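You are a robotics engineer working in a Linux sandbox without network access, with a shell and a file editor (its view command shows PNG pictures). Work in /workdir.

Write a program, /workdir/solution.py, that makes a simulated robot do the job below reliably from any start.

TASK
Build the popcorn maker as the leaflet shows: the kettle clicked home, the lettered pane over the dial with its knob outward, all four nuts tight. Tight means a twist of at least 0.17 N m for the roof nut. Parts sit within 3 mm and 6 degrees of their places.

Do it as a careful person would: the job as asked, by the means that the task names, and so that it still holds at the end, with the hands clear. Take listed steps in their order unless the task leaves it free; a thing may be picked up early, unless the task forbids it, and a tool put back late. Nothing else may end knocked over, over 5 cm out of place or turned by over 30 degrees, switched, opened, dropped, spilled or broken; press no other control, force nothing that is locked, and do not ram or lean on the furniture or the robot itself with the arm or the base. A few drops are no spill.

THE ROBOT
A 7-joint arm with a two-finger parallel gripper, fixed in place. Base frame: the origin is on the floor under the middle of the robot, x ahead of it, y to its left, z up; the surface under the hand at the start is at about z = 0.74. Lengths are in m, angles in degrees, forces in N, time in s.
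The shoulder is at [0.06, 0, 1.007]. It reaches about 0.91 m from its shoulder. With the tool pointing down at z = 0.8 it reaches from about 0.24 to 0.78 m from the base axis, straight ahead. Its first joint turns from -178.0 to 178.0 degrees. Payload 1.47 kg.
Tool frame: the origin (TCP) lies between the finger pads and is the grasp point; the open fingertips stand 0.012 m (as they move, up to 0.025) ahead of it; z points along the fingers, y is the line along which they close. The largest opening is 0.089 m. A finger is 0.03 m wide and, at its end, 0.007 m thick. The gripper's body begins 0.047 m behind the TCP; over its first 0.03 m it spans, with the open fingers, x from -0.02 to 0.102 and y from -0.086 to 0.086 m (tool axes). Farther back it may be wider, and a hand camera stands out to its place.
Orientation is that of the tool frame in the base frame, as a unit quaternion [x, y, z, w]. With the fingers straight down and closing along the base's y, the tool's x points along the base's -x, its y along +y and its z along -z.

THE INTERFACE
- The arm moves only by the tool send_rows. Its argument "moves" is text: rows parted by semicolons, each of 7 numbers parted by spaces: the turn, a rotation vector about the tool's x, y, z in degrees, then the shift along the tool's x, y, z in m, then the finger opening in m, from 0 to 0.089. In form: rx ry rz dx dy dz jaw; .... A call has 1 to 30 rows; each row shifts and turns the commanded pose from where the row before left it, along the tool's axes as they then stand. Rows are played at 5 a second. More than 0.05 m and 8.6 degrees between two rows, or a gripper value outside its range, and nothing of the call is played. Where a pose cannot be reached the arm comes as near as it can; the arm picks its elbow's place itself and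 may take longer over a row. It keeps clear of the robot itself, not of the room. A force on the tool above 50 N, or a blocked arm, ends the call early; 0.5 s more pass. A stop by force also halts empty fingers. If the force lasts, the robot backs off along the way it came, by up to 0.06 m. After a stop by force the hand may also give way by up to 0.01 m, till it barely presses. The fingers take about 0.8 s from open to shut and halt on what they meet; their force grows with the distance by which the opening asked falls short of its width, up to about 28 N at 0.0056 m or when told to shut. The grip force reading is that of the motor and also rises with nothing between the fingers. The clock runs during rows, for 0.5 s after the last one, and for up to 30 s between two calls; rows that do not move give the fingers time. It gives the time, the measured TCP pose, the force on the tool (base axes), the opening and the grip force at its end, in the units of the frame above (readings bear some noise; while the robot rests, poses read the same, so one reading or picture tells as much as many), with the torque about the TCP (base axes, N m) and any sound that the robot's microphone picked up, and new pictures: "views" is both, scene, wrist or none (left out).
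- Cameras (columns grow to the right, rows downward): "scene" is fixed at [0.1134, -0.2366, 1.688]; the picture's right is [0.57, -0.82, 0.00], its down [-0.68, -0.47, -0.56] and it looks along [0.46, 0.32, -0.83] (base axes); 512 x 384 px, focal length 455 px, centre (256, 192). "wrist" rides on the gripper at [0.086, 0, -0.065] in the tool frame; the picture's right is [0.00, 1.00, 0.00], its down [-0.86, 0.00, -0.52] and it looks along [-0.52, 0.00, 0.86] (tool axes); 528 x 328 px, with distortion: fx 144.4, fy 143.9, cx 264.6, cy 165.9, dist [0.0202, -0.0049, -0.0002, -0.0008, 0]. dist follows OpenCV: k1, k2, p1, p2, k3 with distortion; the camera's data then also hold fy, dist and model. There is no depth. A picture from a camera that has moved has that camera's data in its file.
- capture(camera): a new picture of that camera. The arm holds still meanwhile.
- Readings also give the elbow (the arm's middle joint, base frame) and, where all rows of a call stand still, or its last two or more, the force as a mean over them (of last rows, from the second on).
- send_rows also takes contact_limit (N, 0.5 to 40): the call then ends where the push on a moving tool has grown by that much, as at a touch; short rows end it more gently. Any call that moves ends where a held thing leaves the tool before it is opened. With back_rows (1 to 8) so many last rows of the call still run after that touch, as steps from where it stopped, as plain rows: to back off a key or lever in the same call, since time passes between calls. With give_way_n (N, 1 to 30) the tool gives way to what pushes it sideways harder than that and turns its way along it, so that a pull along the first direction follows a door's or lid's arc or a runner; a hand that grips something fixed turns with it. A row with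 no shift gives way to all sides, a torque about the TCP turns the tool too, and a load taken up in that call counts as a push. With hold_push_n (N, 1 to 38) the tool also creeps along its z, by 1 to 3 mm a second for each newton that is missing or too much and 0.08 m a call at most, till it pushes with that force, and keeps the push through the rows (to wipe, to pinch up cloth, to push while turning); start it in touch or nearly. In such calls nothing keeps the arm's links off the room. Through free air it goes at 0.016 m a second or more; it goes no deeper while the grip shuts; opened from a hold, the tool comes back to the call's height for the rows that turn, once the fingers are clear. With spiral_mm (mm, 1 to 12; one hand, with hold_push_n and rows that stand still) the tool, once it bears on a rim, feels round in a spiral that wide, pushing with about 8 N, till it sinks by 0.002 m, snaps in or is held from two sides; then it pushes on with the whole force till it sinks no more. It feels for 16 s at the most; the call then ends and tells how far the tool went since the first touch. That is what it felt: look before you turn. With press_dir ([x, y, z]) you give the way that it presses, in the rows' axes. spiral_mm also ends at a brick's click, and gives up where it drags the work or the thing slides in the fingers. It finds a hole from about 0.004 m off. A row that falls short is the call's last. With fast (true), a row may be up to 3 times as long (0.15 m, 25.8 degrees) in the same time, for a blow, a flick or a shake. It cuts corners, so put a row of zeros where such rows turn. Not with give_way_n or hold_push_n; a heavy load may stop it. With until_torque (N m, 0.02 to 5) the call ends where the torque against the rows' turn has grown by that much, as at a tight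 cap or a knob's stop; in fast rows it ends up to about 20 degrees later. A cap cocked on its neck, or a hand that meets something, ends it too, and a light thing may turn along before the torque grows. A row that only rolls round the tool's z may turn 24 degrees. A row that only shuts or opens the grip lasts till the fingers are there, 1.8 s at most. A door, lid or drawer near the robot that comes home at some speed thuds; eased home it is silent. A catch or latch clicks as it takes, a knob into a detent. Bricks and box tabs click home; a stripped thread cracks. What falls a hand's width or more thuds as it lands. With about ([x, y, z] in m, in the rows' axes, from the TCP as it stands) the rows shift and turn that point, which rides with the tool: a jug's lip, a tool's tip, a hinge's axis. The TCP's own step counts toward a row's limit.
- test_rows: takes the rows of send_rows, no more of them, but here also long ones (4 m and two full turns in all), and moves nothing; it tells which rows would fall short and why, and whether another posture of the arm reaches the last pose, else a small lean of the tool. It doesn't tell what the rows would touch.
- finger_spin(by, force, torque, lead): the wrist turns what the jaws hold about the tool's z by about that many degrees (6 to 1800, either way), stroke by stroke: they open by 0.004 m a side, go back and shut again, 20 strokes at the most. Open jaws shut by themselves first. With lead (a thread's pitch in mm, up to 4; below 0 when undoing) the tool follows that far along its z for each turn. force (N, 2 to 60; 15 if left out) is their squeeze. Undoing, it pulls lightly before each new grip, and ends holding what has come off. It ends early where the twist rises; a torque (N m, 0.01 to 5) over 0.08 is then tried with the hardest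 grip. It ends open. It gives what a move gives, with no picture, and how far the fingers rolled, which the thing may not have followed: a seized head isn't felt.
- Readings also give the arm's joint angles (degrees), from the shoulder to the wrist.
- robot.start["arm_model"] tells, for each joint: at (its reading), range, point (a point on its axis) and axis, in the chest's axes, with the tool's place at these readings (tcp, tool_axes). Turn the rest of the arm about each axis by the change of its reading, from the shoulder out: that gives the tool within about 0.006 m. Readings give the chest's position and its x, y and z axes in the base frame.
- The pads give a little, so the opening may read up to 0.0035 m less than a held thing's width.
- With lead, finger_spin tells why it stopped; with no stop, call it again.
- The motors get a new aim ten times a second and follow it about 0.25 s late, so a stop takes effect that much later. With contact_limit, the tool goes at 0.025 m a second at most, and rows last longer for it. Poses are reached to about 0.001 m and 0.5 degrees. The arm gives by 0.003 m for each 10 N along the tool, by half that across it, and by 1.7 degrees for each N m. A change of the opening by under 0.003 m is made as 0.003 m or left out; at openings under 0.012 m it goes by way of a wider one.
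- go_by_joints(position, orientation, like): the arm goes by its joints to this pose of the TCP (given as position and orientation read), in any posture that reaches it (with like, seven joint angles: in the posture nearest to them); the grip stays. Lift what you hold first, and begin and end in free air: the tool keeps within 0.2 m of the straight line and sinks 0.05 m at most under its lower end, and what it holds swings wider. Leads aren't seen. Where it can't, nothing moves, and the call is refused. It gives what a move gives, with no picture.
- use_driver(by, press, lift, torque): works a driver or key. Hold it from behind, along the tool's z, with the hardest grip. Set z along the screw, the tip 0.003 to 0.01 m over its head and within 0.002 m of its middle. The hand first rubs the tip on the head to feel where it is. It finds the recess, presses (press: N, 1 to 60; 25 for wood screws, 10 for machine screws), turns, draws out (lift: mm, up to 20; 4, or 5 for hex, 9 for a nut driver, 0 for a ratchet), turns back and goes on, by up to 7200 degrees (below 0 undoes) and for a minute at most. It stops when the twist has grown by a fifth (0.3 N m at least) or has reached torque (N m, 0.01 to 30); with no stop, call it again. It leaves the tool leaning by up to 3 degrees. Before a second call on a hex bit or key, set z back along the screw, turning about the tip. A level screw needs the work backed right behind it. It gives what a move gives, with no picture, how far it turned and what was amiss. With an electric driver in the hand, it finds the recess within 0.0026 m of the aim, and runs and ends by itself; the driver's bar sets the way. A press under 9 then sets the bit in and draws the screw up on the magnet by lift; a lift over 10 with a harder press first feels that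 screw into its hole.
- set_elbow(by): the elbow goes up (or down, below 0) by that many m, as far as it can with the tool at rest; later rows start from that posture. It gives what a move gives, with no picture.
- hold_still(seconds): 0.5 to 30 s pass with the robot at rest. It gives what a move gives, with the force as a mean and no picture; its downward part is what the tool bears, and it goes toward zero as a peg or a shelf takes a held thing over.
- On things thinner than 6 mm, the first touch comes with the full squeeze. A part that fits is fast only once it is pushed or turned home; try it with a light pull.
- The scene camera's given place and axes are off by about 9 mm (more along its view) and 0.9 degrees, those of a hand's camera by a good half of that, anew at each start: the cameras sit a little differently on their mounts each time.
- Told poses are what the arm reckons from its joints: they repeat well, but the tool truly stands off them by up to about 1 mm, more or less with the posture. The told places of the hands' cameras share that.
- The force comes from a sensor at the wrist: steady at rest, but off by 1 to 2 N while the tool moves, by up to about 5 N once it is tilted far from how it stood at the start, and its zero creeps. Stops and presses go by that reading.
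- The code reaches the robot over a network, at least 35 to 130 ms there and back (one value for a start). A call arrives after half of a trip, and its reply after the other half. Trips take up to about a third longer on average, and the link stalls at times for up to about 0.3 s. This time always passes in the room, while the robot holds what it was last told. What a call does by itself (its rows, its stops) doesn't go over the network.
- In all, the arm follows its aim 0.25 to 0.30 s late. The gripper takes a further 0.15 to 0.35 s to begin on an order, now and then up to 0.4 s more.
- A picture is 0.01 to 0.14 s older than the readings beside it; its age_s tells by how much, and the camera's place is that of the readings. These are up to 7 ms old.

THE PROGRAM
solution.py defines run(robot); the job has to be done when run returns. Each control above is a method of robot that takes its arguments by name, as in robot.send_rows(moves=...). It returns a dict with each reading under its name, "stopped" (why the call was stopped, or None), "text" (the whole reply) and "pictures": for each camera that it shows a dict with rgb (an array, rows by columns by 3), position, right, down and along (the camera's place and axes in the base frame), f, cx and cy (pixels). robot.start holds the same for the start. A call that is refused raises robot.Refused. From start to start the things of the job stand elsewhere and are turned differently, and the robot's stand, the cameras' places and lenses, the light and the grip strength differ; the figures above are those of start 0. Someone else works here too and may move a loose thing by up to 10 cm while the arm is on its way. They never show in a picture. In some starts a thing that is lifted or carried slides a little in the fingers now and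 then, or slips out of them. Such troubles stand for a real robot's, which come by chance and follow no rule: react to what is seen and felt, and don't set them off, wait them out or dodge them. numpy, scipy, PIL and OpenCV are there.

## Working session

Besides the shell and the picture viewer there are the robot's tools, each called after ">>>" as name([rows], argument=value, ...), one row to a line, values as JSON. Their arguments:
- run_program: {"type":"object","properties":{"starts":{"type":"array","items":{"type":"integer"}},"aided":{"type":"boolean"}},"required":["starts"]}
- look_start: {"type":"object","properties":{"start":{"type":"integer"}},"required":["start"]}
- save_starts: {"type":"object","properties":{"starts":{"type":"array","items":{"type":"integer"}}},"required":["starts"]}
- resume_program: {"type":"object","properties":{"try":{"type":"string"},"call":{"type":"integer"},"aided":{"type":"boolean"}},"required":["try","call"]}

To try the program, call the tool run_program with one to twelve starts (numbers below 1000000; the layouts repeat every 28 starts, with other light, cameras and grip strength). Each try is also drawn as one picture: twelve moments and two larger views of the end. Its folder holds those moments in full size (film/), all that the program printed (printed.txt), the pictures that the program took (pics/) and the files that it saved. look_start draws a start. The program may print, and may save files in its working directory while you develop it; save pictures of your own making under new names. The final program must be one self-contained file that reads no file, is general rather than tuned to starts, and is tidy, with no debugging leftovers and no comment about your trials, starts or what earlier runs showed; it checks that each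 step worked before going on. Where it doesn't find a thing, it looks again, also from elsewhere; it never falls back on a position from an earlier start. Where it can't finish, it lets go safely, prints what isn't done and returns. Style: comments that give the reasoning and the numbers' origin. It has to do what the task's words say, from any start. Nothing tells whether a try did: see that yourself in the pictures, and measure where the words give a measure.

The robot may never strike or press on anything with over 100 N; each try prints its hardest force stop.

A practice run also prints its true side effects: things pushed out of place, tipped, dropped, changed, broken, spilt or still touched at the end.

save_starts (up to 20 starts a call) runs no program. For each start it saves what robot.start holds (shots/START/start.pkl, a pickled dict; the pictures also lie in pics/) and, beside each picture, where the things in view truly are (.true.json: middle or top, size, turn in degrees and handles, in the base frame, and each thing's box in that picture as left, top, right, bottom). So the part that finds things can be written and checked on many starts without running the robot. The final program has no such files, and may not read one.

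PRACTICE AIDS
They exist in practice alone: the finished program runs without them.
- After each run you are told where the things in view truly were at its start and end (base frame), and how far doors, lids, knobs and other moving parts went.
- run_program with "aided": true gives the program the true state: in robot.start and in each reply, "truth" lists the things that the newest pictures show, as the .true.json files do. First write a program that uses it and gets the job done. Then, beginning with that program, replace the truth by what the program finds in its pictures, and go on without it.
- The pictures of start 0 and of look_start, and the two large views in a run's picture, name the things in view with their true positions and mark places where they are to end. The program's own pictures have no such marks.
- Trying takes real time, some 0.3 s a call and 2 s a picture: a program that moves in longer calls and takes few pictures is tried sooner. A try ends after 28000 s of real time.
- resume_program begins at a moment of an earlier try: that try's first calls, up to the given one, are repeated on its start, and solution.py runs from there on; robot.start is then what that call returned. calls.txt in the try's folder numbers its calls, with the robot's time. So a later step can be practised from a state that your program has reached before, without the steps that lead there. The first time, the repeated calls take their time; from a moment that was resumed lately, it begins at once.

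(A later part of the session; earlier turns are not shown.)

View /tmp/check281b.png

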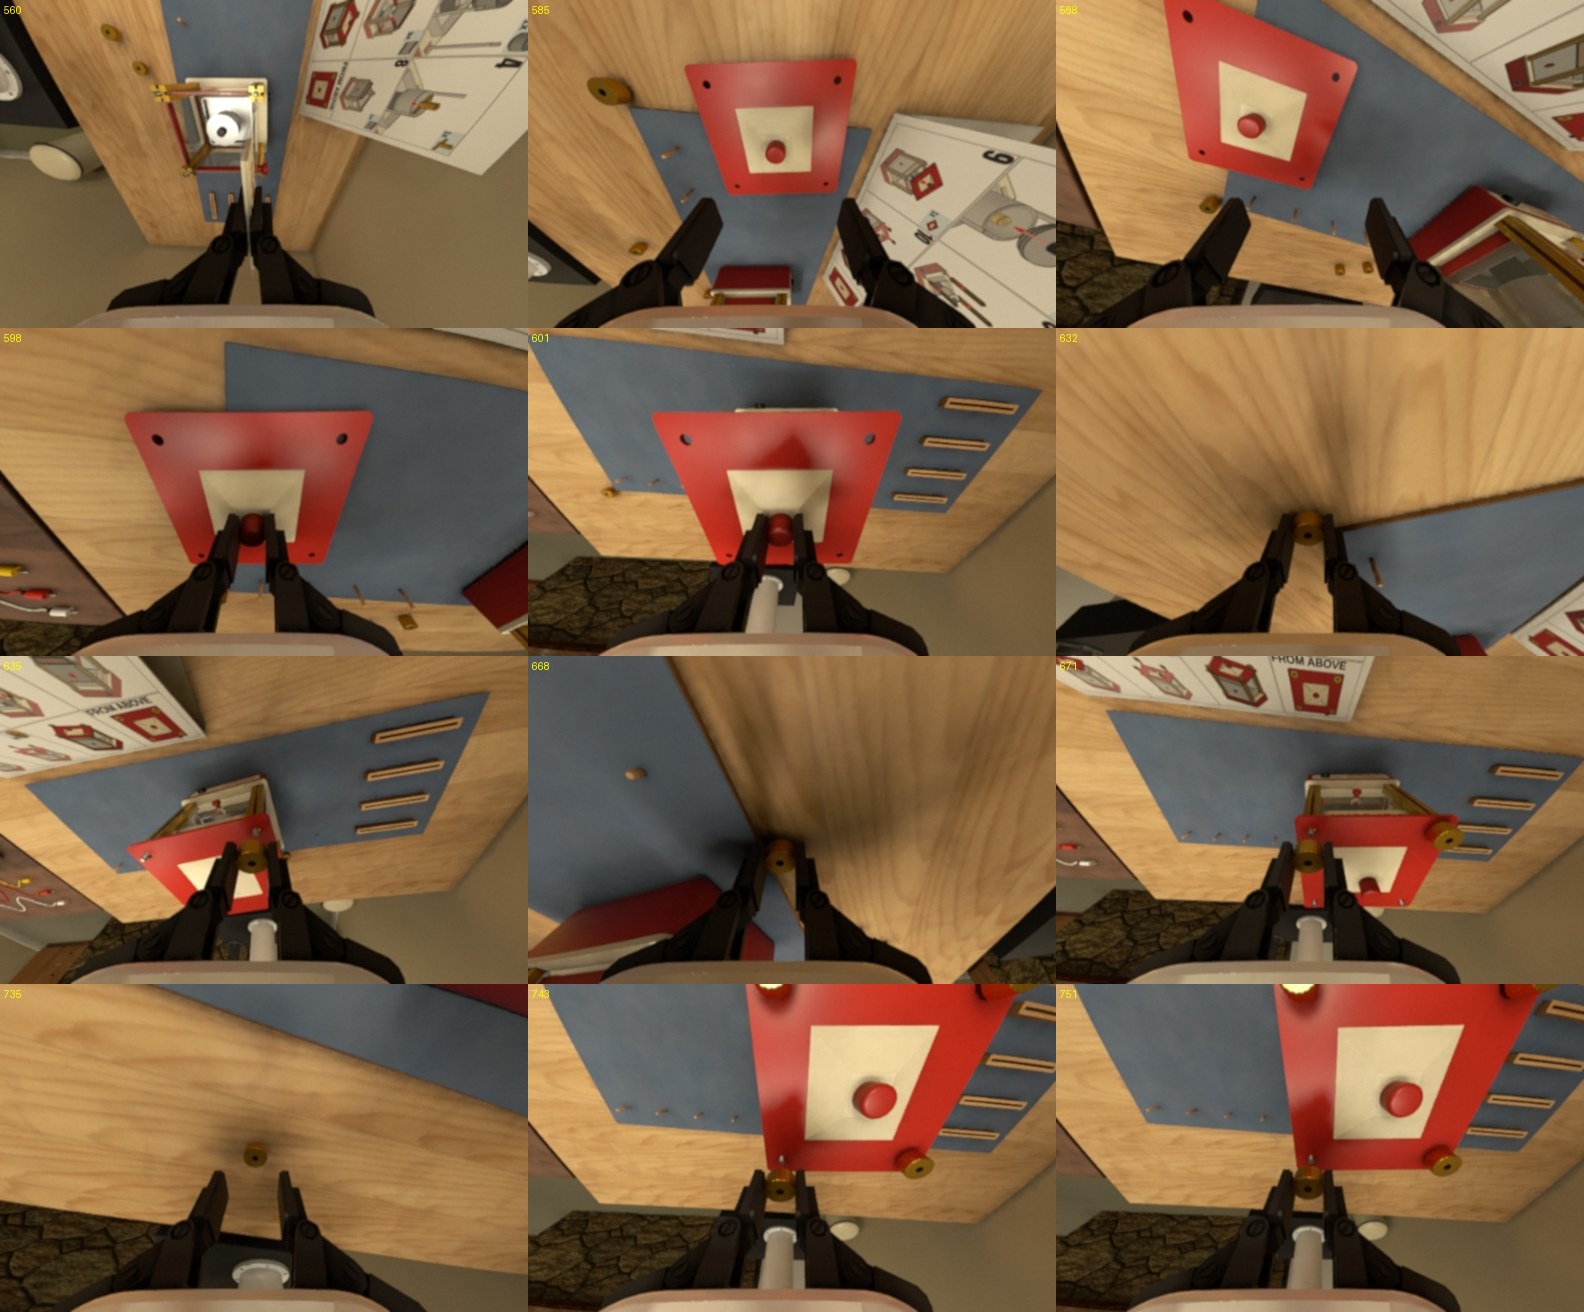

